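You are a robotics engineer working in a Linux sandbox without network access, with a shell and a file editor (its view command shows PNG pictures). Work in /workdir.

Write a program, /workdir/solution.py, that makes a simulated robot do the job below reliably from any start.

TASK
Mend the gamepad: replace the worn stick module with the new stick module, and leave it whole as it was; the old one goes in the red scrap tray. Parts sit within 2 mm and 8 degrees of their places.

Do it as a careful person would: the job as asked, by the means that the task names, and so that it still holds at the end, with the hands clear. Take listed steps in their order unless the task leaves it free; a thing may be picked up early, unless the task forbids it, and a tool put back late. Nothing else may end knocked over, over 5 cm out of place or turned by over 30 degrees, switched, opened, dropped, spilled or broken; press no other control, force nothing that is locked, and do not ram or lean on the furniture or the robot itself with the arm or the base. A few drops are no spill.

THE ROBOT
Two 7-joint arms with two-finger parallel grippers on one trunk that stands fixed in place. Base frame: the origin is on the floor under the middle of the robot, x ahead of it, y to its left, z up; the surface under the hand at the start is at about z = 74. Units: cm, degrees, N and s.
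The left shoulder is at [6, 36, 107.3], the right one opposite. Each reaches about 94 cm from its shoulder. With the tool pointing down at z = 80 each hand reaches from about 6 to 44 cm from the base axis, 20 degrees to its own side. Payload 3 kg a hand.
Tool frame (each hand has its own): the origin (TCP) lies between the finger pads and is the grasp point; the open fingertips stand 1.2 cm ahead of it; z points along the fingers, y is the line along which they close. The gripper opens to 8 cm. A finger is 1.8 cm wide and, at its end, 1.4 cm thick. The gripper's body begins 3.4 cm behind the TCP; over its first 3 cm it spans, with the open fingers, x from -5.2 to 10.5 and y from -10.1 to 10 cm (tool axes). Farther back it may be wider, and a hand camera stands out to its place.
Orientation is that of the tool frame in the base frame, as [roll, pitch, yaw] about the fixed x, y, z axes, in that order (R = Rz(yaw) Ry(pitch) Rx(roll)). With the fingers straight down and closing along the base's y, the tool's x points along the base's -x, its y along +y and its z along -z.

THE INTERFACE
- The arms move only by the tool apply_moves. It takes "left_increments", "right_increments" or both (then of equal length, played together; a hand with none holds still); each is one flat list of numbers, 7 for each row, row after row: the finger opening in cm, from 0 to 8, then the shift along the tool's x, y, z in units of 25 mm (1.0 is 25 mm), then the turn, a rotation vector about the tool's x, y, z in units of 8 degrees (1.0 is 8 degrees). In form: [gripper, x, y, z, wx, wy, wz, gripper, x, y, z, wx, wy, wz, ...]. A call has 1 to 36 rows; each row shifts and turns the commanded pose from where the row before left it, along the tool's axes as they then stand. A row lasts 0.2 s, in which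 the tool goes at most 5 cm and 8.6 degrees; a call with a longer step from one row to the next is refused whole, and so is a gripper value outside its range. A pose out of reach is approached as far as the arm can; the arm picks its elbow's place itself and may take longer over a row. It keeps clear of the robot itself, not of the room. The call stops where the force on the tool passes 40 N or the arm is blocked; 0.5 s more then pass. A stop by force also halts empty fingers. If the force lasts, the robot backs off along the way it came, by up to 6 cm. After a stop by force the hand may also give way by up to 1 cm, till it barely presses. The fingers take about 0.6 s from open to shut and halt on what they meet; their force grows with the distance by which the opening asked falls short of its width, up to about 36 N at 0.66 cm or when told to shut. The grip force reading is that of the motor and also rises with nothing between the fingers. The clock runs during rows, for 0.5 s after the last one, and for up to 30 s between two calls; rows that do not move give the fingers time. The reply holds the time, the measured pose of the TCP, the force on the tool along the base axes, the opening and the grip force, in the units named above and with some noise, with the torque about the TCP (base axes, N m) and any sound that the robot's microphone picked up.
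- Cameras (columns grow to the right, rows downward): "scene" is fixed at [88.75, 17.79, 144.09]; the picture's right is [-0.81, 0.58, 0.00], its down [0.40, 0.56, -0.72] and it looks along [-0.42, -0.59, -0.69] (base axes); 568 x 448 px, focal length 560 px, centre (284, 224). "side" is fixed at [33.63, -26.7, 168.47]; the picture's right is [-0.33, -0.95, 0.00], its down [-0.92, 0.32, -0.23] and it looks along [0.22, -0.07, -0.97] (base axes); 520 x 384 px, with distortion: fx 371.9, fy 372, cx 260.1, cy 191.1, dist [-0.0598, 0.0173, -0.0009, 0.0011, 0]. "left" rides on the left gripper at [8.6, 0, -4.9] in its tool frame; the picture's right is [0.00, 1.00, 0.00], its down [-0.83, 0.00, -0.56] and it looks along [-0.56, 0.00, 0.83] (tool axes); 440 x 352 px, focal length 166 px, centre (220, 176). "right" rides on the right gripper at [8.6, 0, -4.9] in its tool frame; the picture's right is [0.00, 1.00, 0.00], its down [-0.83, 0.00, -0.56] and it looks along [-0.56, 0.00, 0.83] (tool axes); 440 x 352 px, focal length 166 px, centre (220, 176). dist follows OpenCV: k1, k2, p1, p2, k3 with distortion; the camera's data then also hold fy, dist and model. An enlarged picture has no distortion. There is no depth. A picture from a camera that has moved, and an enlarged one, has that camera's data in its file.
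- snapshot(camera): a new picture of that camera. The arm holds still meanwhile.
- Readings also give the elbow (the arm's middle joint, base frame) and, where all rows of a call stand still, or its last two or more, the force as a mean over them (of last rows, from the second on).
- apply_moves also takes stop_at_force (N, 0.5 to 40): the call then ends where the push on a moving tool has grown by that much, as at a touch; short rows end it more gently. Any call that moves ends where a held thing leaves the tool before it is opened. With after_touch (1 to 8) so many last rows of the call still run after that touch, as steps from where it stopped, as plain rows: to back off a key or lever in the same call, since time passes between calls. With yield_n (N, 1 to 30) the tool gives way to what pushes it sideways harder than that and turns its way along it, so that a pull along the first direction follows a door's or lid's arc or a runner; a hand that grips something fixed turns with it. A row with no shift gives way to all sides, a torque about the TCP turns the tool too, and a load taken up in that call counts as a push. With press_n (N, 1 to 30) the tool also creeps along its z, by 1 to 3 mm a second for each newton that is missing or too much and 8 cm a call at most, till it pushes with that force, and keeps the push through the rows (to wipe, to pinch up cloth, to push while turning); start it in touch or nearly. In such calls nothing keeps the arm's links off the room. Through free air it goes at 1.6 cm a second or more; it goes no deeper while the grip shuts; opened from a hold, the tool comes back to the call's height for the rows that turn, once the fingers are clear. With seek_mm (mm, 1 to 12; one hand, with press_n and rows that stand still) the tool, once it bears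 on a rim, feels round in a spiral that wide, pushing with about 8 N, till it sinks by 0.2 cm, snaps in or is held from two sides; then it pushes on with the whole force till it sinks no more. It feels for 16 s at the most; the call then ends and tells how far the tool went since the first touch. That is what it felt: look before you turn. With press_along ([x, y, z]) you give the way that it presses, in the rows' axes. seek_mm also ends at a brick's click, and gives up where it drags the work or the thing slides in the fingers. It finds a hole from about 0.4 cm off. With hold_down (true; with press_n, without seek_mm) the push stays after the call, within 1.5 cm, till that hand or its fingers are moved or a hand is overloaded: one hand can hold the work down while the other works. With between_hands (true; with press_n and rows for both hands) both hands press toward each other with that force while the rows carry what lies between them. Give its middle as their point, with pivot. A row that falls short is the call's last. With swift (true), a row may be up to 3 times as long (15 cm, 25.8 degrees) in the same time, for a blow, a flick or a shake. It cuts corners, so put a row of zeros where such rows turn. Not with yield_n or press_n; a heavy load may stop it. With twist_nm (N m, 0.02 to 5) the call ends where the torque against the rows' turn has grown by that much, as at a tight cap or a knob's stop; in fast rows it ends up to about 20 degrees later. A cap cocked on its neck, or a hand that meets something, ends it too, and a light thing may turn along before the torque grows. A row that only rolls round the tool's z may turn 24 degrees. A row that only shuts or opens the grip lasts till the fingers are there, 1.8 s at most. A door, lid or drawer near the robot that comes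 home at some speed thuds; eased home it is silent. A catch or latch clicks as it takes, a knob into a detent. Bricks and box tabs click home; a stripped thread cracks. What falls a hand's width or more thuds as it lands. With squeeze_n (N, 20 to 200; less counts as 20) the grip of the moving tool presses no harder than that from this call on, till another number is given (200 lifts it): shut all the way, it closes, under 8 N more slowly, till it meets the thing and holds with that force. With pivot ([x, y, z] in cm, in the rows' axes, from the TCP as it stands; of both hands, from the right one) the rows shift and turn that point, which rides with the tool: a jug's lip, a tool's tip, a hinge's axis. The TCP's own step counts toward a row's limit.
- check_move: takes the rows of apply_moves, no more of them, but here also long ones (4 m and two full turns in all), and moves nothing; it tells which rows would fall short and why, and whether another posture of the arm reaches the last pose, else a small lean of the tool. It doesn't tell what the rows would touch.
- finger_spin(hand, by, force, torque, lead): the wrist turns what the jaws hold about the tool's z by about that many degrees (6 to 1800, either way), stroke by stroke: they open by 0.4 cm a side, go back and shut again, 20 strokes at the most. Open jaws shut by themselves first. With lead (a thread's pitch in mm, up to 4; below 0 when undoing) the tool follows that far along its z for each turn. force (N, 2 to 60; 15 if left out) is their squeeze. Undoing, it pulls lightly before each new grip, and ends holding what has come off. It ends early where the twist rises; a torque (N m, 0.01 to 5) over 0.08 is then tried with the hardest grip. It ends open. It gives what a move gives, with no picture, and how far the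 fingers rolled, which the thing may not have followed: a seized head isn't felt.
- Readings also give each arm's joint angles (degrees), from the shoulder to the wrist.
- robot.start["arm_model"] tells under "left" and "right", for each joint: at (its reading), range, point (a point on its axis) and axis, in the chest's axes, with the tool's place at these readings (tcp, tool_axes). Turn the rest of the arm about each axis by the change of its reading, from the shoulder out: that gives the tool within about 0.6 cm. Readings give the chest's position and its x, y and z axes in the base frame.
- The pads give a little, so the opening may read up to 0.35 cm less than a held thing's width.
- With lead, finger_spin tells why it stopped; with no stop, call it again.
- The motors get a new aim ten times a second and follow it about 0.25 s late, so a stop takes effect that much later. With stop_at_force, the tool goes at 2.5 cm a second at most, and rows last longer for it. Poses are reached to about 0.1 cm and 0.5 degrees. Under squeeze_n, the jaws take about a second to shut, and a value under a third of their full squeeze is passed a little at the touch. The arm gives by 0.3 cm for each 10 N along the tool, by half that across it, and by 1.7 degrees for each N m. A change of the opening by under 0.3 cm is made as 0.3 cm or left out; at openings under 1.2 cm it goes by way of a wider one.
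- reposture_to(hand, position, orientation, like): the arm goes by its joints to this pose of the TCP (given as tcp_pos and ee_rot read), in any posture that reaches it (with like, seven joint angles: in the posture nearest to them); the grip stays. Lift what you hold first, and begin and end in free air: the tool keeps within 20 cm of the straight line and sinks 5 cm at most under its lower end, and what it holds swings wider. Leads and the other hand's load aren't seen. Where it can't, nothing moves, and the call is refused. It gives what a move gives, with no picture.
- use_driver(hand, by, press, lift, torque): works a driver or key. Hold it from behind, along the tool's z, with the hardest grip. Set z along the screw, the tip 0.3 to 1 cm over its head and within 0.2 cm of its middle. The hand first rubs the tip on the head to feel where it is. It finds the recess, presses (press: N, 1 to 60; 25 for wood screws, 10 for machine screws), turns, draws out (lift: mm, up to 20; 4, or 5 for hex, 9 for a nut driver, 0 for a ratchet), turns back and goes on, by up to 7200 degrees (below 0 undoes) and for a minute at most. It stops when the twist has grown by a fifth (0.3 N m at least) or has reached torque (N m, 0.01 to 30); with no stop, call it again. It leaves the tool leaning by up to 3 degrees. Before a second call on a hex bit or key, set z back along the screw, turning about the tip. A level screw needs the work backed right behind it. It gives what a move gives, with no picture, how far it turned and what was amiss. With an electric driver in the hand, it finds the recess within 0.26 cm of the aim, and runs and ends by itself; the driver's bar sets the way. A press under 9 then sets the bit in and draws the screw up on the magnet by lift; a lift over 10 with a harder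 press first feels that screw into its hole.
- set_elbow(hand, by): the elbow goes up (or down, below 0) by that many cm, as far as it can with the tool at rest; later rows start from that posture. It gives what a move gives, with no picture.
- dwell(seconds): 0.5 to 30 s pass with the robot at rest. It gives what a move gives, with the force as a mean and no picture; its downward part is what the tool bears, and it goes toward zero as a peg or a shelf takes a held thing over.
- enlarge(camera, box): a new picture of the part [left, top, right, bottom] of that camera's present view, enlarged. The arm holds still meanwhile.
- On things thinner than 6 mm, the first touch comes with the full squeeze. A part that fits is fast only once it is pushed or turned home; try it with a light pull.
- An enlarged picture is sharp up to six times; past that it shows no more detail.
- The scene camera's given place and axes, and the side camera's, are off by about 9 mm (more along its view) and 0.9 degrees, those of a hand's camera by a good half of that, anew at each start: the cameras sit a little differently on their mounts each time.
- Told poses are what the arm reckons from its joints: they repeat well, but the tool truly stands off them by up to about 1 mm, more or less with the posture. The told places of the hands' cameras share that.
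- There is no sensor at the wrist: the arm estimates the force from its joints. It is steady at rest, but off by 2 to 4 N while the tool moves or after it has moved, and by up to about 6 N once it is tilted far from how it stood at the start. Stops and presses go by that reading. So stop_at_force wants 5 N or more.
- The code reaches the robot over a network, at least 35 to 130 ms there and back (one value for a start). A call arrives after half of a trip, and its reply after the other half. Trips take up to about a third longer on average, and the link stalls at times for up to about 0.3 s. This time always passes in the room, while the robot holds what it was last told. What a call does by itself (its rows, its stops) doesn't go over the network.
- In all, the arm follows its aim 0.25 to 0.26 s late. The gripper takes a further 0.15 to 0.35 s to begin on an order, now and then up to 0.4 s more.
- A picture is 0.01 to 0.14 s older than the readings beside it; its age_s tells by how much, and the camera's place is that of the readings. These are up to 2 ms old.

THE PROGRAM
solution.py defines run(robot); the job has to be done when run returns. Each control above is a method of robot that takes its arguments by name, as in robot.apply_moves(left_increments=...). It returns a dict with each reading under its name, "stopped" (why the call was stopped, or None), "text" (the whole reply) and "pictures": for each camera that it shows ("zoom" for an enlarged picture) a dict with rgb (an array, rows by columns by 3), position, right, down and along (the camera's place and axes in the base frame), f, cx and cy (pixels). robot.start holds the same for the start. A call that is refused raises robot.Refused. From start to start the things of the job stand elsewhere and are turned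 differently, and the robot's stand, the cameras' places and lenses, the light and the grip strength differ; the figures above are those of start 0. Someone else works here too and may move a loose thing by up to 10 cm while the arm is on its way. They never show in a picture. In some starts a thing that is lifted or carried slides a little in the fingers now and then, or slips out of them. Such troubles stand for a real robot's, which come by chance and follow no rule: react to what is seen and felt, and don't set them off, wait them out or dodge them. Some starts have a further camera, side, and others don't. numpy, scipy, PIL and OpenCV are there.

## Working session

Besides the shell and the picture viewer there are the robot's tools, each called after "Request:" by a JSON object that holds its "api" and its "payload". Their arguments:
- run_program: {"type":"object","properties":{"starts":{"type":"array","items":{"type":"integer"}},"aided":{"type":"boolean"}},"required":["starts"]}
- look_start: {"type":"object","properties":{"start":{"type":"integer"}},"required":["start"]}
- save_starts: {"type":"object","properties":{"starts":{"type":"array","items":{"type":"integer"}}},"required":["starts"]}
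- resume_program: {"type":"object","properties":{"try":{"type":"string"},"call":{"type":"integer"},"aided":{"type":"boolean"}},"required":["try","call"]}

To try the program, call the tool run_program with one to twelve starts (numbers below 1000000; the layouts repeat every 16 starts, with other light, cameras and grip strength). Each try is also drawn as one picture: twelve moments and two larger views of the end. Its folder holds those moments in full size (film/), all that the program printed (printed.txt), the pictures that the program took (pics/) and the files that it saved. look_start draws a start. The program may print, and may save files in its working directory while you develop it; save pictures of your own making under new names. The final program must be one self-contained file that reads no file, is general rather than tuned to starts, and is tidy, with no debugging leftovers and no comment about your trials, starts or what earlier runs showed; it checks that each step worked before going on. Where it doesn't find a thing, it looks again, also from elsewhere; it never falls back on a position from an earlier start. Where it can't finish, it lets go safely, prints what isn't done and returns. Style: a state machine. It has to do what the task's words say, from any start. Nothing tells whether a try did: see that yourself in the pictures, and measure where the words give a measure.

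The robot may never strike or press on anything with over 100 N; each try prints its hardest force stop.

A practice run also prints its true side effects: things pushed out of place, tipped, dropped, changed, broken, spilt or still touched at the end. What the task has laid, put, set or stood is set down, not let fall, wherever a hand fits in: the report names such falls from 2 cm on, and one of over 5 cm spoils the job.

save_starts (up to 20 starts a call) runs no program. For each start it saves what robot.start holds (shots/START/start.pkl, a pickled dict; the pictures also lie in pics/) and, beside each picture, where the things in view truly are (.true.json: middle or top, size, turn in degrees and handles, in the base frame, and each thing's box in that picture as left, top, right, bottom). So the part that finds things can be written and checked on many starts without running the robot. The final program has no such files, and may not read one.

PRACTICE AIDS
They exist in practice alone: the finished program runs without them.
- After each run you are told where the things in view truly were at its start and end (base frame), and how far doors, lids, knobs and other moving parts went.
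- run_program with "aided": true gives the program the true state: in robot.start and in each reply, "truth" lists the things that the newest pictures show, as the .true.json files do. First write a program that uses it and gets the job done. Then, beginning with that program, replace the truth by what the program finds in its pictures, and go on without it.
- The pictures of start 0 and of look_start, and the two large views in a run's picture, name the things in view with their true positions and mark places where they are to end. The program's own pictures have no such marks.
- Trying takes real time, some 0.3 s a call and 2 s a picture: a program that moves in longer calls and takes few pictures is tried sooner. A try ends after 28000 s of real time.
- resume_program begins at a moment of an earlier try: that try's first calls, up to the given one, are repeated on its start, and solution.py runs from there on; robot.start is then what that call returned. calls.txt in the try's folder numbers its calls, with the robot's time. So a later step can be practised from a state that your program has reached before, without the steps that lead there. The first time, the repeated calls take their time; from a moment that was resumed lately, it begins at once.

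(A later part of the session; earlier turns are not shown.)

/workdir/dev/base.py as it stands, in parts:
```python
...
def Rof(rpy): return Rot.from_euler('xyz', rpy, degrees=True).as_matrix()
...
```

View /tmp/a.png

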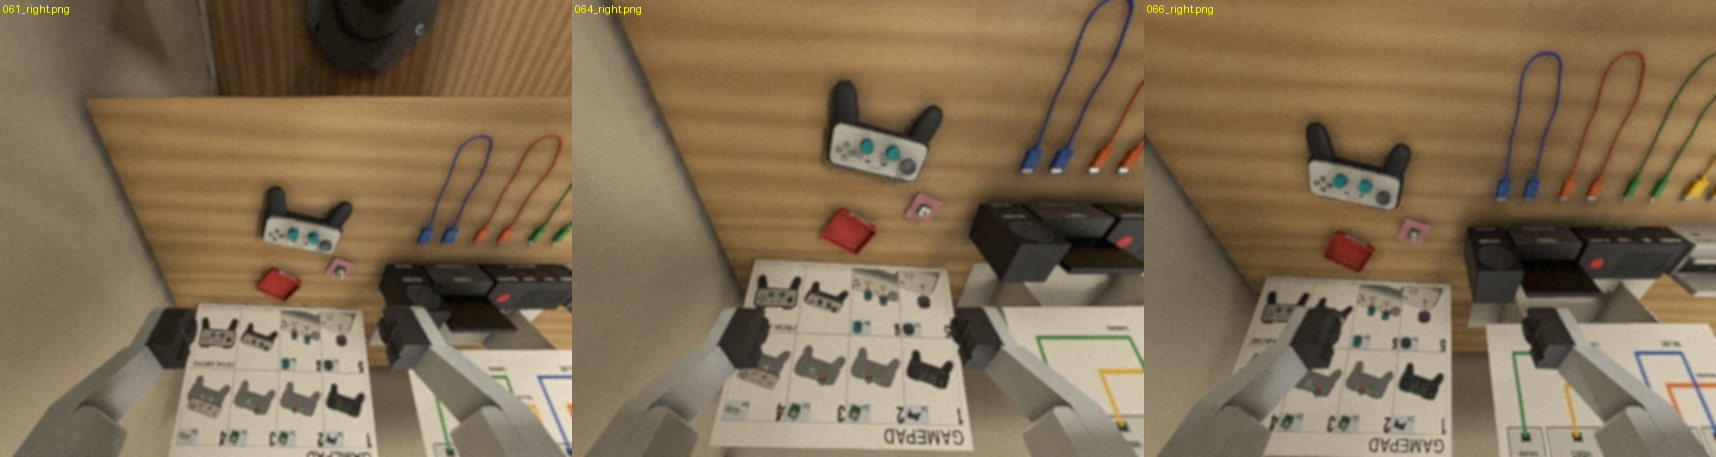

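View /tmp/b.png

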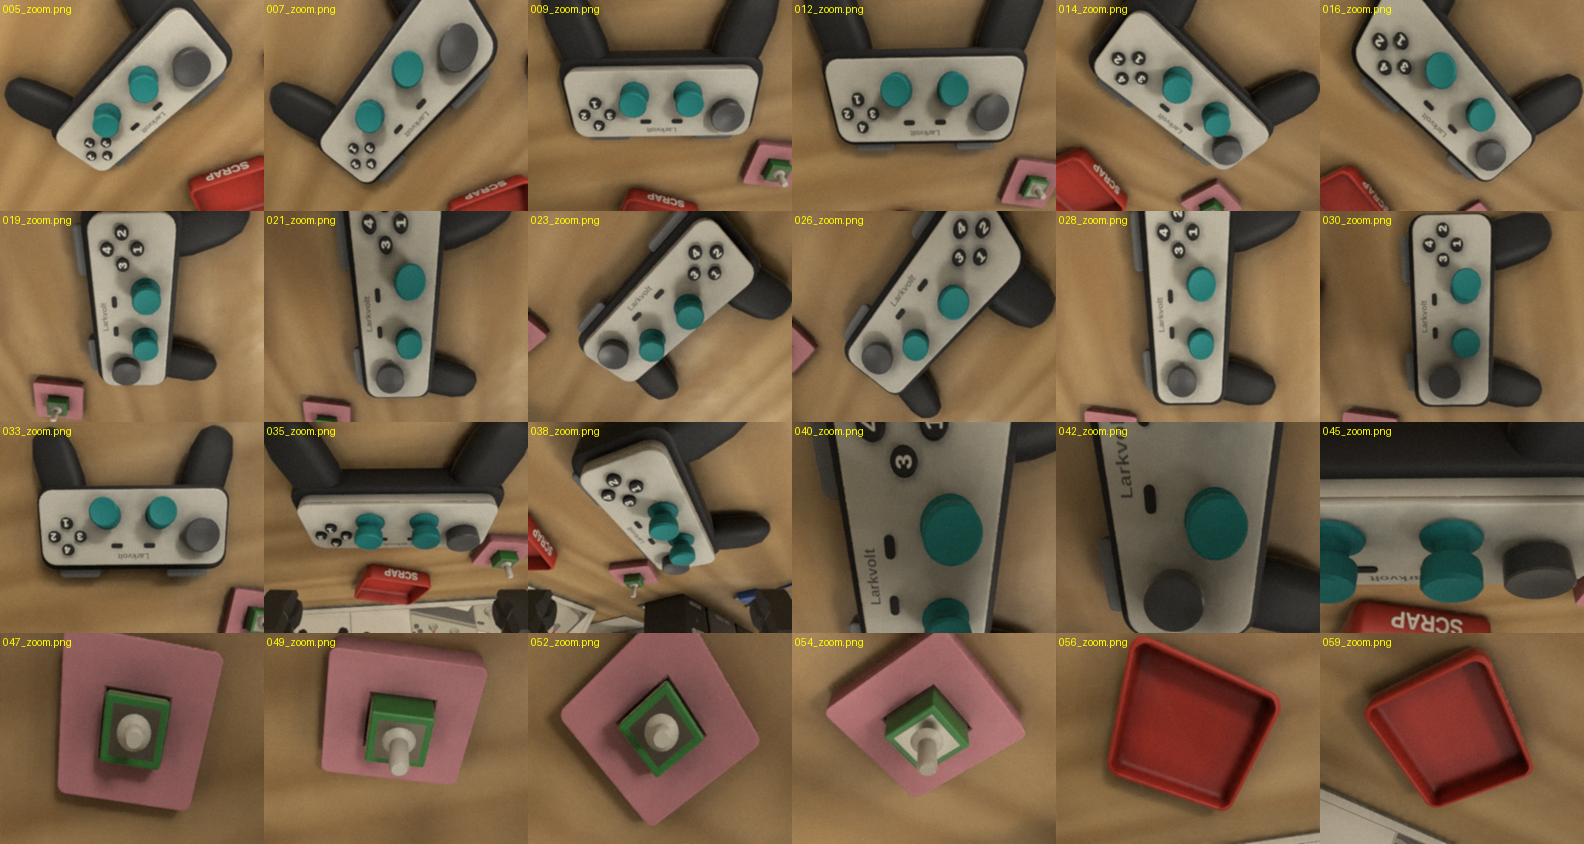

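View /tmp/c.png

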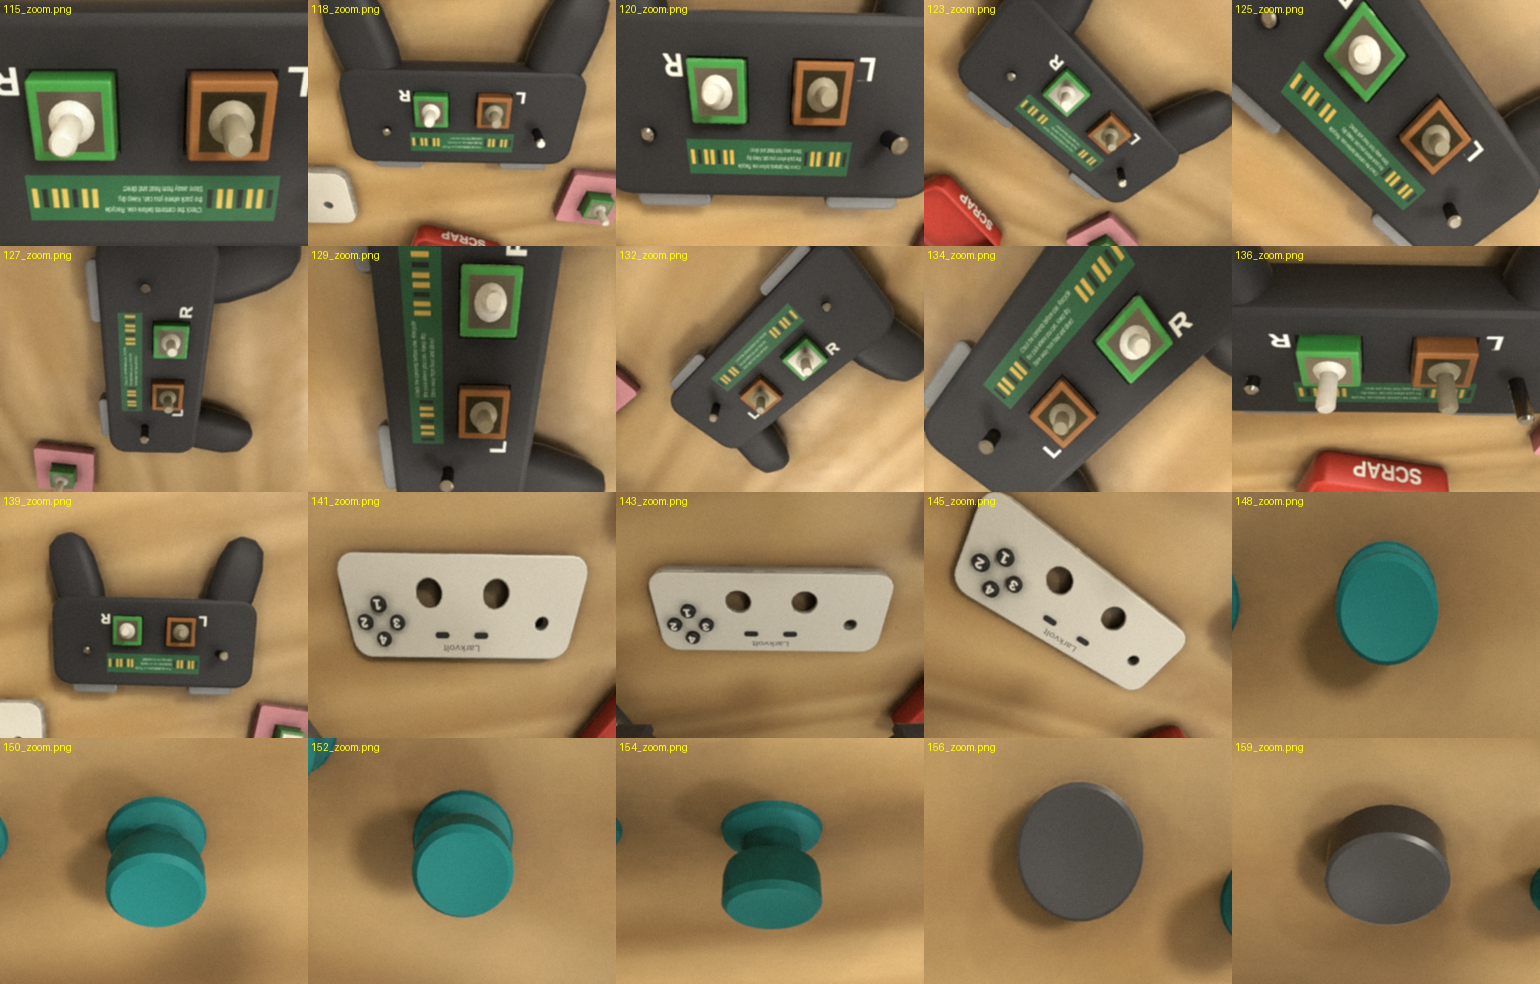

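```bash
cd /workdir; python - <<'E'
import pickle,numpy as np,cv2,json
ims=[]
for i in range(16):
    d=pickle.load(open(f'shots/{i}/start.pkl','rb'))
    im=d['pictures']['right']['rgb'].copy(); cv2.putText(im,str(i),(5,20),0,0.6,(255,255,0)); ims.append(im)
    T={t['name']:t for c in ('right','left','scene','side') if c in d['pictures'] for t in json.load(open(f'shots/{i}/pics/000_{c}.true.json'))['things']}
    g=lambda n,k='centre':(T[n][k][:2],T[n].get('yaw')) if n in T else None
    print(i,list(d['pictures']),'R',d['right_tcp_pos'],d['right_ee_rot'][2],'L',d['left_tcp_pos'],d['left_ee_rot'][2],'plate',g('faceplate'),'hold',g('pink parts holder'),'tray',g('red scrap tray','top'))
M=np.vstack([np.hstack(ims[k*4:k*4+4]) for k in range(4)])
cv2.imwrite('/tmp/a.png',M[...,::-1])
print(d.keys()); print(d['arm_model']); print(d['text'])
E
```

```text
0 ['scene', 'right', 'left', 'side'] R [36.75, -42.26, 105.98] 180.0 L [48.25, -5.27, 101.74] -179.9 plate ([50.5, -27.1], -104.0) hold ([60.9, -18.2], -112.0) tray ([65.8, -31.8], 56.0)Traceback (most recent call last):
  File "<stdin>", line 8, in <module>
  File "<stdin>", line 7, in <lambda>
KeyError: 'top'
```

View /tmp/a.png

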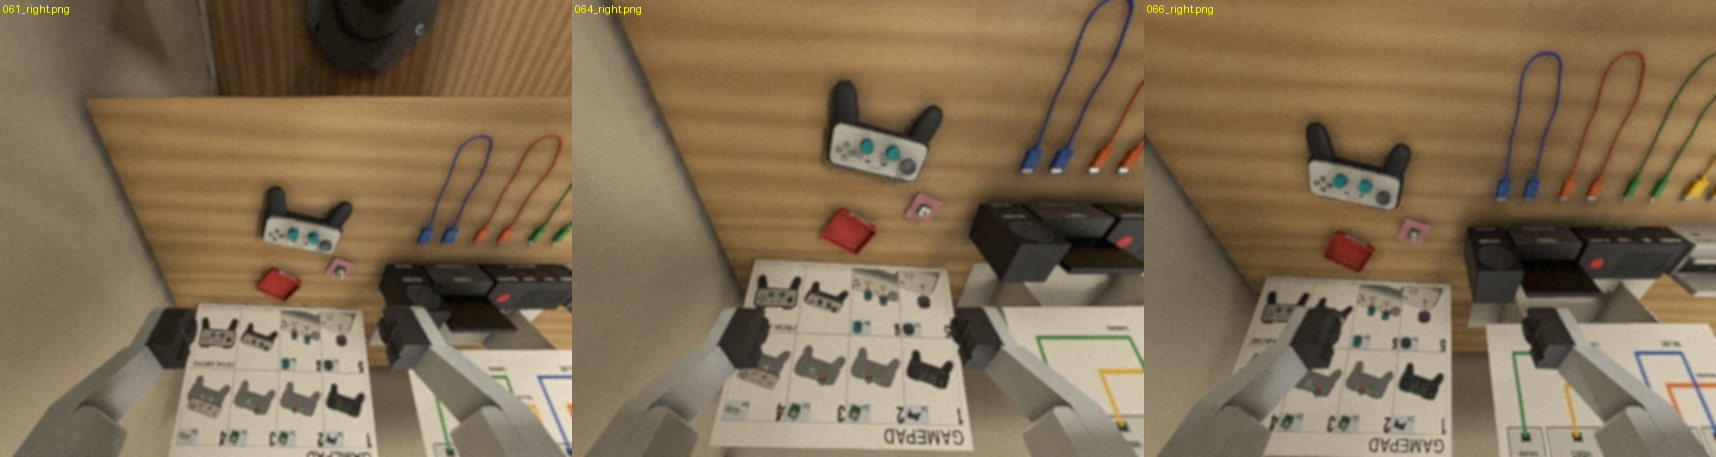

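```bash
cd /workdir; python - <<'E'
import pickle,numpy as np,cv2,json
ims=[]
for i in range(16):
    d=pickle.load(open(f'shots/{i}/start.pkl','rb'))
    im=d['pictures']['right']['rgb'].copy(); cv2.putText(im,str(i),(5,20),0,0.6,(255,255,0)); ims.append(im)
    T={t['name']:t for c in ('right','left','scene','side') if c in d['pictures'] for t in json.load(open(f'shots/{i}/pics/000_{c}.true.json'))['things']}
    g=lambda n:((T[n].get('centre') or T[n].get('top'))[:2],T[n].get('yaw')) if n in T else None
    print(i,len(d['pictures']),'R',d['right_tcp_pos'],d['right_ee_rot'][2],'L',d['left_tcp_pos'],d['left_ee_rot'][2],'plate',g('faceplate'),'hold',g('pink parts holder'),'tray',g('red scrap tray'), d['chest position'],d['chest axes'][0])
M=np.vstack([np.hstack(ims[k*4:k*4+4]) for k in range(4)])
cv2.imwrite('/tmp/a.png',M[...,::-1])
print(d.keys()); print(d['arm_model']); print(sorted(T))
E
```

```text
0 4 R [36.75, -42.26, 105.98] 180.0 L [48.25, -5.27, 101.74] -179.9 plate ([50.5, -27.1], -104.0) hold ([60.9, -18.2], -112.0) tray ([65.8, -31.8], 56.0) [-0.01, 0.0, 107.31] [1.0, 0.0004, 0.0]
1 4 R [36.03, -42.93, 103.8] 179.9 L [48.45, 3.07, 107.07] 180.0 plate ([59.9, -29.6], -93.0) hold None tray ([55.0, -9.5], -90.0) [0.01, -0.01, 107.3] [1.0, 0.0004, 0.0]
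2 4 R [33.7, -44.71, 103.65] -179.9 L [54.75, -3.8, 107.66] -179.9 plate ([62.3, -32.5], -108.0) hold ([64.2, -17.3], -109.0) tray ([52.0, -13.0], -164.0) [0.0, 0.0, 107.3] [1.0, 0.0004, 0.0]
3 4 R [32.0, -45.94, 104.12] 180.0 L [48.26, -5.1, 99.17] 180.0 plate ([69.4, -40.7], -100.0) hold ([71.1, -18.0], -96.0) tray ([59.5, -19.1], 31.0) [0.0, 0.02, 107.3] [1.0, 0.0004, 0.0]
4 4 R [26.48, -40.67, 109.06] -179.8 L [48.45, -2.24, 108.34] -179.9 plate ([51.1, -36.5], -90.0) hold ([55.1, -14.4], -103.0) tray ([45.0, -9.5], -90.0) [0.02, 0.01, 107.3] [1.0, 0.0004, 0.0]
5 4 R [36.81, -47.3, 100.49] -179.9 L [48.33, -4.31, 101.8] -180.0 plate ([70.6, -42.3], -117.0) hold None tray ([56.0, -24.2], -126.0) [0.01, 0.02, 107.29] [1.0, 0.0004, 0.0]
6 4 R [26.71, -40.53, 109.06] -179.9 L [63.76, -3.8, 101.81] -180.0 plate ([52.8, -35.4], -84.0) hold ([47.8, -9.2], -75.0) tray ([53.4, -19.7], 125.0) [-0.0, 0.01, 107.28] [1.0, 0.0004, 0.0]
7 4 R [35.87, -39.07, 103.81] -179.8 L [47.81, -8.26, 107.98] -179.9 plate ([61.7, -37.2], -46.0) hold ([66.5, -18.1], -96.0) tray ([57.4, -15.4], -88.0) [-0.0, -0.01, 107.3] [1.0, 0.0004, 0.0]
8 4 R [38.63, -40.53, 100.43] -180.0 L [53.09, -0.9, 99.16] 180.0 plate ([62.9, -32.8], -85.0) hold ([66.6, -17.9], -88.0) tray ([60.0, -9.5], -90.0) [-0.01, 0.01, 107.3] [1.0, 0.0004, 0.0]
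9 4 R [37.66, -49.04, 106.38] 180.0 L [48.21, -5.51, 103.45] -179.9 plate ([55.6, -44.0], -80.0) hold None tray ([48.2, -21.3], 93.0) [-0.02, 0.02, 107.29] [1.0, 0.0004, 0.0]
10 4 R [40.4, -46.14, 102.49] -179.9 L [62.07, -2.32, 106.15] -180.0 plate ([69.7, -40.5], -21.0) hold ([78.5, -17.3], -90.0) tray ([65.0, -14.5], -90.0) [-0.01, 0.01, 107.28] [1.0, 0.0004, 0.0]
11 4 R [38.63, -40.54, 103.78] 179.8 L [48.41, 2.31, 104.87] -180.0 plate ([63.9, -31.4], -39.0) hold ([65.4, -15.4], -74.0) tray ([53.2, -14.4], -97.0) [-0.01, -0.0, 107.29] [1.0, 0.0004, 0.0]
12 4 R [41.72, -42.71, 105.72] -179.9 L [59.09, 1.36, 100.04] -179.9 plate ([61.3, -24.3], -97.0) hold ([48.1, -5.4], -119.0) tray ([42.9, -28.2], 59.0) [0.0, -0.01, 107.29] [1.0, 0.0004, 0.0]
13 4 R [34.08, -44.43, 109.06] -180.0 L [48.52, -1.83, 101.87] -179.9 plate ([44.2, -34.0], -98.0) hold ([44.3, -15.0], -115.0) tray ([57.4, -23.0], -97.0) [0.01, -0.01, 107.29] [1.0, 0.0004, 0.0]
14 4 R [39.49, -45.59, 101.22] -179.9 L [40.82, 4.03, 105.01] -180.0 plate ([74.4, -28.4], -89.0) hold None tray ([56.4, -23.2], -21.0) [-0.01, 0.01, 107.29] [1.0, 0.0004, 0.0]
15 4 R [27.32, -40.07, 109.06] -179.9 L [57.71, -3.45, 98.47] -179.9 plate ([53.4, -31.4], -117.0) hold ([57.0, -14.7], -91.0) tray ([45.0, -9.5], -90.0) [-0.01, 0.01, 107.31] [1.0, 0.0004, 0.0]
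dict_keys(['stopped', 'text', 'clock', 'left_tcp_pos', 'left_ee_rot', 'left_force', 'left_ft_torque', 'left_width', 'left_finger_force', 'left_joint angles', 'left_elbow', 'right_tcp_pos', 'right_ee_rot', 'right_force', 'right_ft_torque', 'right_width', 'right_finger_force', 'right_joint angles', 'right_elbow', 'chest position', 'chest axes', 'pictures', 'arm_model'])
{'left': {'at': [29.91, 22.55, 8.37, 101.01, -3.84, 56.73, 39.82], 'range': [[-164.0, 164.0], [-99.0, 99.0], [-164.0, 164.0], [6.0, 174.0], [-164.0, 164.0], [-33.0, 179.0], [-209.0, 119.0]], 'point': [[6.0, 36.0, 0.0], [6.0, 36.0, 0.0], [16.5, 29.96, 29.18], [22.44, 25.16, 26.05], [50.94, 2.16, 11.86], [50.94, 2.16, 11.86], [57.71, -3.46, 1.16]], 'axis': [[0.0, 0.0, -1.0], [0.4986, 0.8668, 0.0], [-0.3324, 0.1912, -0.9235], [0.6099, 0.7905, -0.0558], [-0.6427, 0.5346, 0.5488], [0.6396, 0.7687, 0.0002], [0.0002, -0.0004, 1.0]], 'slides': [False, False, False, False, False, False, False], 'tcp': [57.7, -3.46, -8.84], 'tool_axes': [[-1.0, -0.001, 0.0002], [-0.001, 1.0, 0.0004], [-0.0002, 0.0004, -1.0]]}, 'right': {'at': [5.75, -69.65, -12.71, 165.42, -12.0, 84.0, 2.49], 'range': [[-164.0, 164.0], [-99.0, 99.0], [-164.0, 164.0], [6.0, 174.0], [-164.0, 164.0], [-33.0, 179.0], [-209.0, 119.0]], 'point': [[6.0, -36.0, 0.0], [6.0, -36.0, 0.0], [-23.48, -38.97, 10.99], [-20.51, -40.49, 18.54], [18.57, -40.46, 22.47], [18.57, -40.46, 22.47], [27.34, -40.08, 11.76]], 'axis': [[0.0, 0.0, 1.0], [-0.1001, 0.995, 0.0], [-0.9329, -0.0939, 0.3478], [-0.0215, 0.9783, 0.2062], [0.9933, 0.0443, -0.1064], [-0.0446, 0.999, -0.0006], [-0.0019, -0.0006, -1.0]], 'slides': [False, False, False, False, False, False, False], 'tcp': [27.32, -40.08, 1.76], 'tool_axes': [[-1.0, -0.0012, 0.0019], [-0.0012, 1.0, -0.0006], [-0.0019, -0.0006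, -1.0]]}}
['blue lead', 'blue plug', 'direction disc', 'faceplate', 'gamepad shell', 'orange lead', 'orange plug', 'pink parts holder', 'red scrap tray', 'stick module', 'thumb cap', 'wiring chart']
```

View /tmp/a.png

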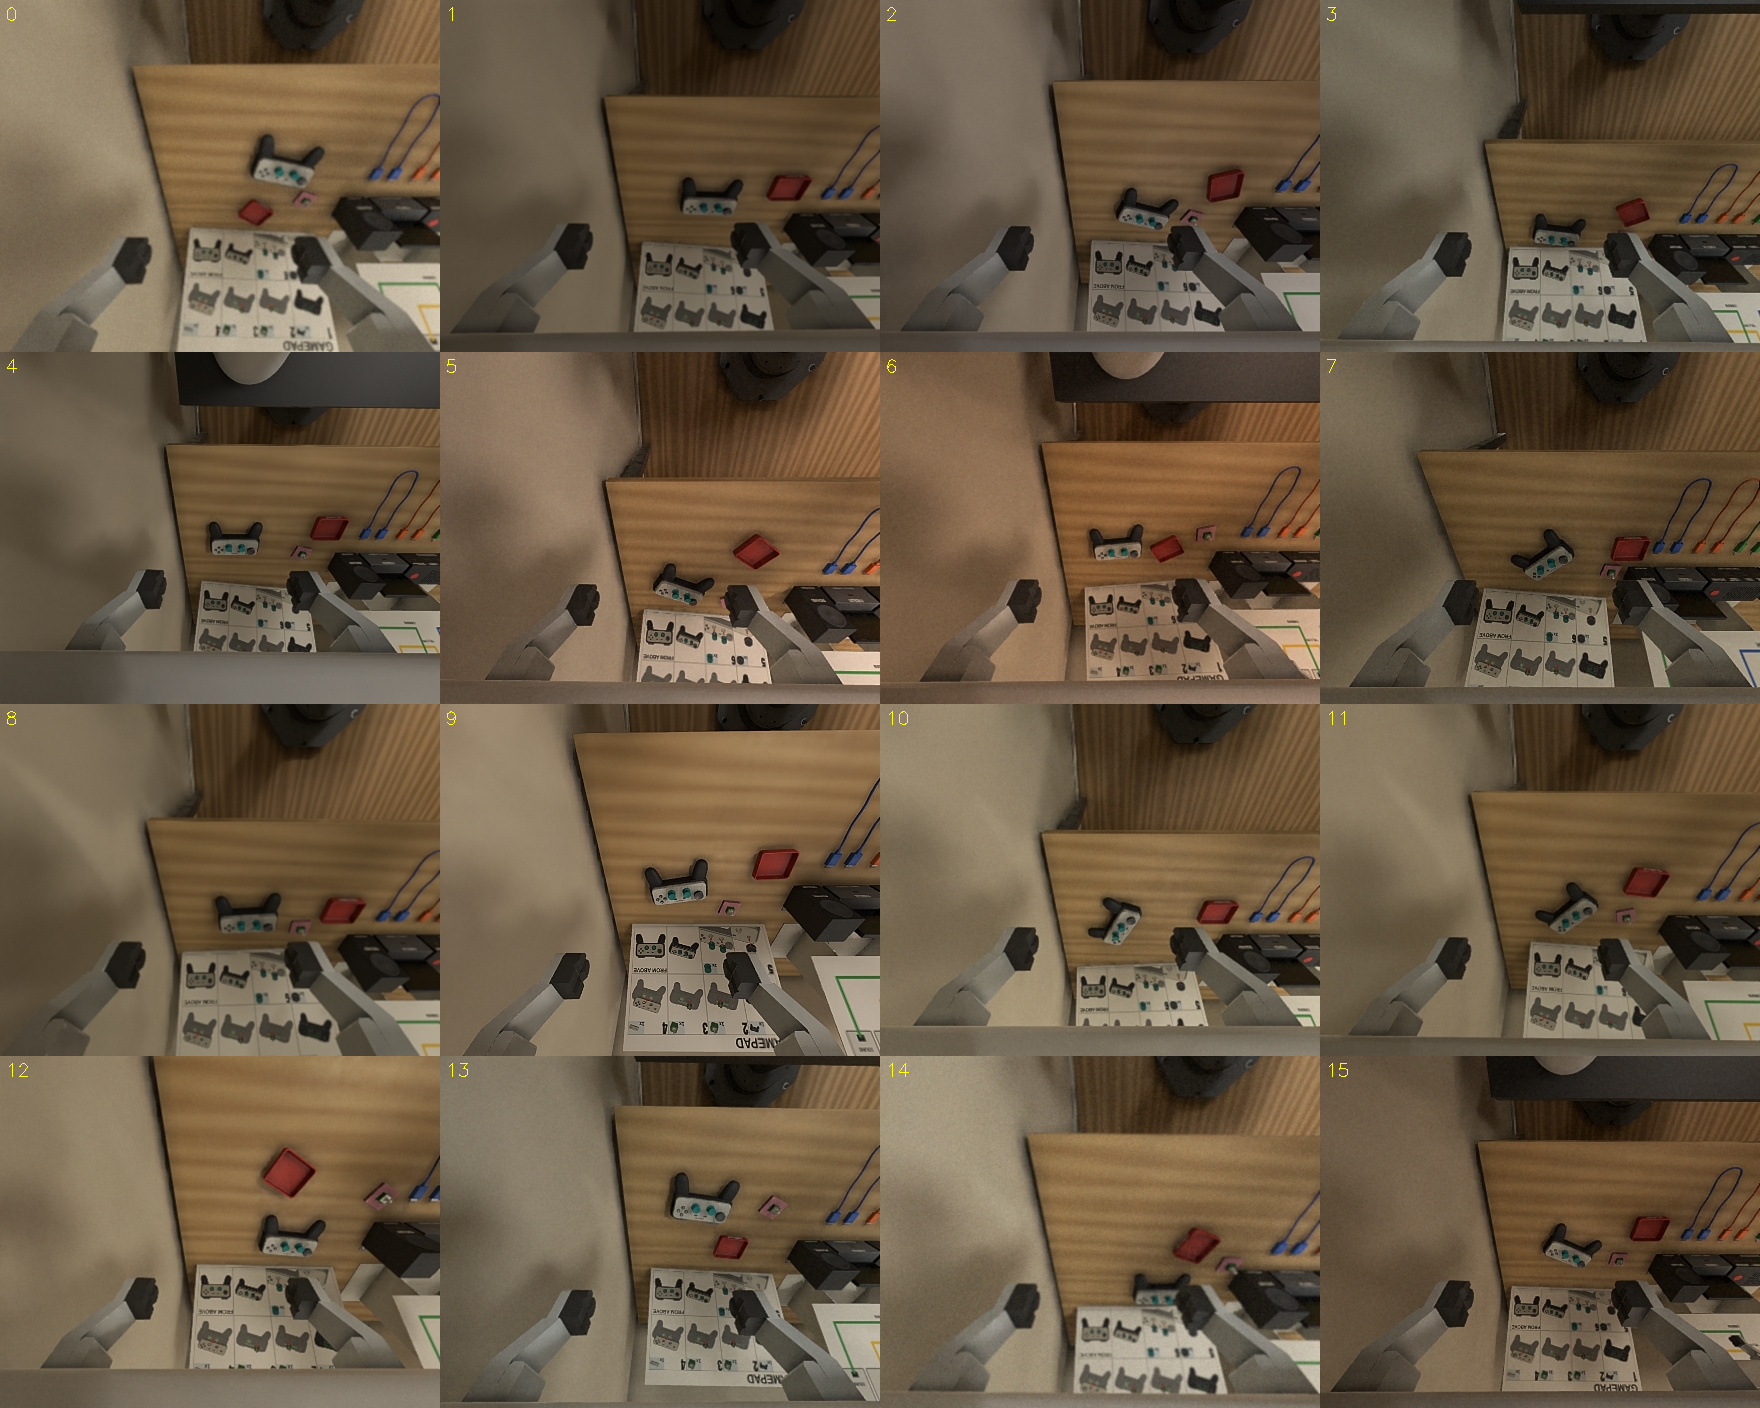

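```bash
cd /workdir; python - <<'E'
import pickle,numpy as np,cv2,json,sys
sys.path.insert(0,'dev'); from base import *
np.set_printoptions(precision=3,suppress=True)
for i in range(16):
    d=pickle.load(open(f'shots/{i}/start.pkl','rb'))
    for s in ('right',):
        p=d['pictures'][s]; R=Rof(d[s+'_ee_rot']); t=np.array(d[s+'_tcp_pos'])
        print(i,s,R.T@(p['position']-t),R.T@p['along'],R.T@p['right'],p['rgb'].shape,{k:v for k,v in p.items() if k not in('rgb','position','right','down','along')})
for i in range(16):
    d=pickle.load(open(f'shots/{i}/start.pkl','rb'))
    p=d['pictures']['scene']; print(i,p['position'],p['along'],p['rgb'].shape,{k:v for k,v in p.items() if k not in('rgb','position','right','down','along')})
print(d['text'])
E
```

```text
0 right [ 8.58 -0.04 -4.81] [-0.562  0.001  0.827] [ 0.002  1.    -0.   ] (352, 440, 3) {'f': 166.3, 'cx': 220.0, 'cy': 176.0, 'age_s': 0.029}
1 right [ 8.702 -0.055 -4.715] [-0.563 -0.     0.826] [0.001 1.    0.001] (352, 440, 3) {'f': 166.3, 'cx': 220.0, 'cy': 176.0, 'age_s': 0.118}
2 right [ 8.55   0.025 -4.77 ] [-0.561 -0.001  0.828] [0.    1.    0.002] (352, 440, 3) {'f': 166.3, 'cx': 220.0, 'cy': 176.0, 'age_s': 0.046}
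3 right [ 8.67  0.01 -4.73] [-0.563 -0.     0.827] [0.002 1.    0.001] (352, 440, 3) {'f': 166.3, 'cx': 220.0, 'cy': 176.0, 'age_s': 0.022}
4 right [ 8.58  -0.067 -4.73 ] [-0.563 -0.     0.827] [-0.001  1.    -0.   ] (352, 440, 3) {'f': 166.3, 'cx': 220.0, 'cy': 176.0, 'age_s': 0.043}
5 right [ 8.558 -0.065 -4.725] [-0.563 -0.001  0.827] [-0.     1.     0.001] (352, 440, 3) {'f': 166.3, 'cx': 220.0, 'cy': 176.0, 'age_s': 0.04}
6 right [ 8.53   0.013 -4.75 ] [-0.562 -0.001  0.827] [-0.001  1.     0.001] (352, 440, 3) {'f': 166.3, 'cx': 220.0, 'cy': 176.0, 'age_s': 0.032}
7 right [ 8.632 -0.058 -4.755] [-0.563  0.     0.827] [-0.001  1.    -0.001] (352, 440, 3) {'f': 166.3, 'cx': 220.0, 'cy': 176.0, 'age_s': 0.041}
8 right [ 8.61  -0.042 -4.77 ] [-0.564  0.     0.826] [-0.001  1.    -0.001] (352, 440, 3) {'f': 166.3, 'cx': 220.0, 'cy': 176.0, 'age_s': 0.028}
9 right [ 8.55 -0.05 -4.78] [-0.563  0.001  0.827] [0.002 1.    0.001] (352, 440, 3) {'f': 166.3, 'cx': 220.0, 'cy': 176.0, 'age_s': 0.022}
10 right [ 8.54  -0.015 -4.71 ] [-0.561  0.     0.828] [0. 1. 0.] (352, 440, 3) {'f': 166.3, 'cx': 220.0, 'cy': 176.0, 'age_s': 0.037}
11 right [ 8.63 -0.06 -4.77] [-0.562  0.001  0.827] [-0.001  1.    -0.002] (352, 440, 3) {'f': 166.3, 'cx': 220.0, 'cy': 176.0, 'age_s': 0.056}
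12 right [ 8.59   0.075 -4.76 ] [-0.561 -0.001  0.828] [-0.002  1.    -0.   ] (352, 440, 3) {'f': 166.3, 'cx': 220.0, 'cy': 176.0, 'age_s': 0.027}
13 right [ 8.63  0.   -4.8 ] [-0.563 -0.001  0.827] [-0.001  1.     0.   ] (352, 440, 3) {'f': 166.3, 'cx': 220.0, 'cy': 176.0, 'age_s': 0.047}
14 right [ 8.58   0.055 -4.79 ] [-0.562  0.001  0.827] [-0.     1.    -0.001] (352, 440, 3) {'f': 166.3, 'cx': 220.0, 'cy': 176.0, 'age_s': 0.048}
15 right [ 8.528  0.045 -4.715] [-0.56   0.002  0.828] [ 0.001  1.    -0.002] (352, 440, 3) {'f': 166.3, 'cx': 220.0, 'cy': 176.0, 'age_s': 0.032}
0 [ 88.75  17.79 144.09] [-0.422 -0.587 -0.691] (448, 568, 3) {'f': 560.0, 'cx': 284.0, 'cy': 224.0, 'age_s': 0.029}
1 [ 99.49  19.29 144.67] [-0.518 -0.505 -0.69 ] (448, 568, 3) {'f': 529.4, 'cx': 284.0, 'cy': 224.0, 'age_s': 0.127}
2 [ 14.52  63.01 149.24] [ 0.363 -0.768 -0.528] (448, 568, 3) {'f': 615.4, 'cx': 284.0, 'cy': 224.0, 'age_s': 0.025}
3 [ 79.49  17.91 151.41] [-0.273 -0.614 -0.741] (448, 568, 3) {'f': 615.4, 'cx': 284.0, 'cy': 224.0, 'age_s': 0.044}
4 [ 71.89  32.39 138.74] [-0.351 -0.686 -0.638] (448, 568, 3) {'f': 559.9, 'cx': 284.0, 'cy': 224.0, 'age_s': 0.023}
5 [ 54.78  20.81 152.89] [ 0.154 -0.663 -0.732] (448, 568, 3) {'f': 615.4, 'cx': 284.0, 'cy': 224.0, 'age_s': 0.052}
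6 [ 64.68  72.29 146.55] [-0.129 -0.866 -0.484] (448, 568, 3) {'f': 615.4, 'cx': 284.0, 'cy': 224.0, 'age_s': 0.067}
7 [102.15   4.28 142.43] [-0.567 -0.442 -0.695] (448, 568, 3) {'f': 561.0, 'cx': 284.0, 'cy': 224.0, 'age_s': 0.071}
8 [ 83.89  29.07 143.01] [-0.287 -0.68  -0.674] (448, 568, 3) {'f': 615.4, 'cx': 284.0, 'cy': 224.0, 'age_s': 0.07}
9 [ 88.48  10.18 145.78] [-0.474 -0.538 -0.697] (448, 568, 3) {'f': 582.3, 'cx': 284.0, 'cy': 224.0, 'age_s': 0.081}
10 [ 99.06  25.67 145.03] [-0.349 -0.671 -0.654] (448, 568, 3) {'f': 615.4, 'cx': 284.0, 'cy': 224.0, 'age_s': 0.039}
11 [ 86.22  24.89 145.43] [-0.365 -0.582 -0.727] (448, 568, 3) {'f': 519.0, 'cx': 284.0, 'cy': 224.0, 'age_s': 0.087}
12 [  4.4   22.12 147.37] [ 0.46  -0.583 -0.67 ] (448, 568, 3) {'f': 615.4, 'cx': 284.0, 'cy': 224.0, 'age_s': 0.023}
13 [ 91.27   8.4  142.64] [-0.518 -0.495 -0.698] (448, 568, 3) {'f': 476.1, 'cx': 284.0, 'cy': 224.0, 'age_s': 0.093}
14 [ 38.85  31.16 153.26] [ 0.349 -0.615 -0.707] (448, 568, 3) {'f': 615.4, 'cx': 284.0, 'cy': 224.0, 'age_s': 0.052}
15 [ 90.5   45.95 170.18] [-0.392 -0.615 -0.684] (448, 568, 3) {'f': 615.4, 'cx': 284.0, 'cy': 224.0, 'age_s': 0.018}
clock: 0.0
left_tcp_pos: [57.71, -3.45, 98.47]
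left_ee_rot: [180.0, 0.0, -179.9]
left_force: [0.0, 0.0, 0.0]
left_ft_torque: [0.0, 0.0, 0.0]
left_width: 7.99
left_finger_force: 0.1
left_joint angles: [29.9, 22.6, 8.4, 101.0, -3.8, 56.7, 39.8]
left_elbow: [22.4, 25.2, 133.4]
right_tcp_pos: [27.32, -40.07, 109.06]
right_ee_rot: [180.0, -0.1, -179.9]
right_force: [0.0, 0.0, 0.0]
right_ft_torque: [0.0, 0.0, 0.0]
right_width: 7.99
right_finger_force: 0.0
right_joint angles: [5.7, -69.6, -12.7, 165.4, -12.0, 84.0, 2.5]
right_elbow: [-20.49, -40.51, 125.8]
chest position: [-0.01, 0.01, 107.31]
chest axes: [[1.0, 0.0004, 0.0], [-0.0004, 1.0, 0.0], [0.0, 0.0, 1.0]]
```

Request:
{"api": "save_starts", "payload": {"starts": [16,17,18,19,20,21,22,23,24,25,26,27,28,29,30,31]}}

```text
shots/16: start.pkl, pics/000_scene.true.json, pics/000_right.true.json, pics/000_left.true.json, pics/000_side.true.json
shots/17: start.pkl, pics/000_scene.true.json, pics/000_right.true.json, pics/000_left.true.json, pics/000_side.true.json
shots/18: start.pkl, pics/000_scene.true.json, pics/000_right.true.json, pics/000_left.true.json, pics/000_side.true.json
shots/19: start.pkl, pics/000_scene.true.json, pics/000_right.true.json, pics/000_left.true.json, pics/000_side.true.json
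shots/20: start.pkl, pics/000_scene.true.json, pics/000_right.true.json, pics/000_left.true.json, pics/000_side.true.json
shots/21: start.pkl, pics/000_scene.true.json, pics/000_right.true.json, pics/000_left.true.json, pics/000_side.true.json
shots/22: start.pkl, pics/000_scene.true.json, pics/000_right.true.json, pics/000_left.true.json, pics/000_side.true.json
shots/23: start.pkl, pics/000_scene.true.json, pics/000_right.true.json, pics/000_left.true.json, pics/000_side.true.json
shots/24: start.pkl, pics/000_scene.true.json, pics/000_right.true.json, pics/000_left.true.json, pics/000_side.true.json
shots/25: start.pkl, pics/000_scene.true.json, pics/000_right.true.json, pics/000_left.true.json, pics/000_side.true.json
shots/26: start.pkl, pics/000_scene.true.json, pics/000_right.true.json, pics/000_left.true.json, pics/000_side.true.json
shots/27: start.pkl, pics/000_scene.true.json, pics/000_right.true.json, pics/000_left.true.json, pics/000_side.true.json
shots/28: start.pkl, pics/000_scene.true.json, pics/000_right.true.json, pics/000_left.true.json, pics/000_side.true.json
shots/29: start.pkl, pics/000_scene.true.json, pics/000_right.true.json, pics/000_left.true.json, pics/000_side.true.json
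shots/30: start.pkl, pics/000_scene.true.json, pics/000_right.true.json, pics/000_left.true.json, pics/000_side.true.json
shots/31: start.pkl, pics/000_scene.true.json, pics/000_right.true.json, pics/000_left.true.json, pics/000_side.true.json
```

```bash
cd /workdir; python - <<'E'
import pickle,numpy as np,cv2,json
ims=[]
for i in range(16,32):
    d=pickle.load(open(f'shots/{i}/start.pkl','rb'))
    im=d['pictures']['right']['rgb'].copy(); cv2.putText(im,str(i),(5,20),0,0.6,(255,255,0)); ims.append(im)
    T={t['name']:t for c in ('right','left','scene','side') if c in d['pictures'] for t in json.load(open(f'shots/{i}/pics/000_{c}.true.json'))['things']}
    g=lambda n:((T[n].get('centre') or T[n].get('top'))[:2],T[n].get('yaw')) if n in T else None
    print(i,len(d['pictures']),'R',d['right_tcp_pos'],'L',d['left_tcp_pos'],'plate',g('faceplate'),'hold',g('pink parts holder'),'mod',g('stick module'),'tray',g('red scrap tray'))
M=np.vstack([np.hstack(ims[k*4:k*4+4]) for k in range(4)])
cv2.imwrite('/tmp/a.png',M[...,::-1])
E
```

```text
16 4 R [39.92, -48.69, 105.5] L [63.28, 0.07, 101.72] plate ([50.5, -27.1], -104.0) hold ([60.9, -18.2], -112.0) mod ([60.9, -18.2], -112.0) tray ([65.8, -31.8], 56.0)
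17 4 R [35.62, -44.48, 109.07] L [48.38, -3.36, 98.3] plate ([59.9, -29.6], -93.0) hold ([74.2, -14.2], -85.0) mod ([74.2, -14.2], -85.0) tray ([55.0, -9.5], -90.0)
18 4 R [48.81, -44.66, 106.53] L [40.84, -4.01, 108.84] plate ([62.3, -32.5], -108.0) hold ([64.2, -17.3], -109.0) mod ([64.2, -17.3], -109.0) tray ([52.0, -13.0], -164.0)
19 4 R [32.65, -45.47, 107.83] L [40.89, -3.56, 107.78] plate ([69.4, -40.7], -100.0) hold None mod ([71.1, -18.0], -96.0) tray ([59.5, -19.1], 31.0)
20 4 R [28.47, -39.21, 104.66] L [59.1, -10.48, 98.49] plate ([51.1, -36.5], -90.0) hold ([55.1, -14.4], -103.0) mod ([55.1, -14.4], -103.0) tray ([45.0, -9.5], -90.0)
21 4 R [39.35, -42.12, 101.01] L [48.41, -2.89, 103.52] plate ([70.6, -42.3], -117.0) hold None mod ([77.6, -25.7], -71.0) tray ([56.0, -24.2], -126.0)
22 4 R [35.32, -41.31, 104.45] L [48.31, -4.33, 100.34] plate ([52.8, -35.4], -84.0) hold ([47.8, -9.2], -75.0) mod ([47.8, -9.2], -75.0) tray ([53.4, -19.7], 125.0)
23 4 R [39.2, -54.55, 104.99] L [65.51, -1.42, 105.42] plate ([61.7, -37.2], -46.0) hold ([66.5, -18.1], -96.0) mod ([66.5, -18.1], -96.0) tray ([57.4, -15.4], -88.0)
24 4 R [34.8, -43.84, 105.31] L [57.43, 3.13, 107.3] plate ([62.9, -32.8], -85.0) hold ([66.6, -17.9], -88.0) mod ([66.6, -17.9], -88.0) tray ([60.0, -9.5], -90.0)
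25 4 R [41.36, -53.11, 106.86] L [48.14, -5.86, 98.92] plate ([55.6, -44.0], -80.0) hold None mod ([63.0, -28.7], -98.0) tray ([48.2, -21.3], 93.0)
26 4 R [41.41, -44.17, 105.74] L [56.29, -11.19, 106.42] plate ([69.7, -40.5], -21.0) hold ([78.5, -17.3], -90.0) mod ([78.5, -17.3], -90.0) tray ([65.0, -14.5], -90.0)
27 4 R [34.58, -44.03, 109.07] L [54.92, -3.03, 104.67] plate ([63.9, -31.4], -39.0) hold ([65.4, -15.4], -74.0) mod ([65.4, -15.4], -74.0) tray ([53.2, -14.4], -97.0)
28 4 R [37.78, -41.32, 107.8] L [66.94, 4.62, 101.77] plate ([61.3, -24.3], -97.0) hold ([48.1, -5.4], -119.0) mod ([48.1, -5.4], -119.0) tray ([42.9, -28.2], 59.0)
29 4 R [37.25, -41.8, 107.31] L [56.37, -9.47, 99.81] plate ([44.2, -34.0], -98.0) hold ([44.3, -15.0], -115.0) mod ([44.3, -15.0], -115.0) tray ([57.4, -23.0], -97.0)
30 4 R [41.75, -38.72, 100.85] L [48.22, 5.28, 101.48] plate ([74.4, -28.4], -89.0) hold None mod ([63.0, -12.0], -93.0) tray ([56.4, -23.2], -21.0)
31 4 R [43.24, -43.8, 107.31] L [40.84, -4.38, 105.74] plate ([53.4, -31.4], -117.0) hold ([57.0, -14.7], -91.0) mod ([57.0, -14.7], -91.0) tray ([45.0, -9.5], -90.0)
```

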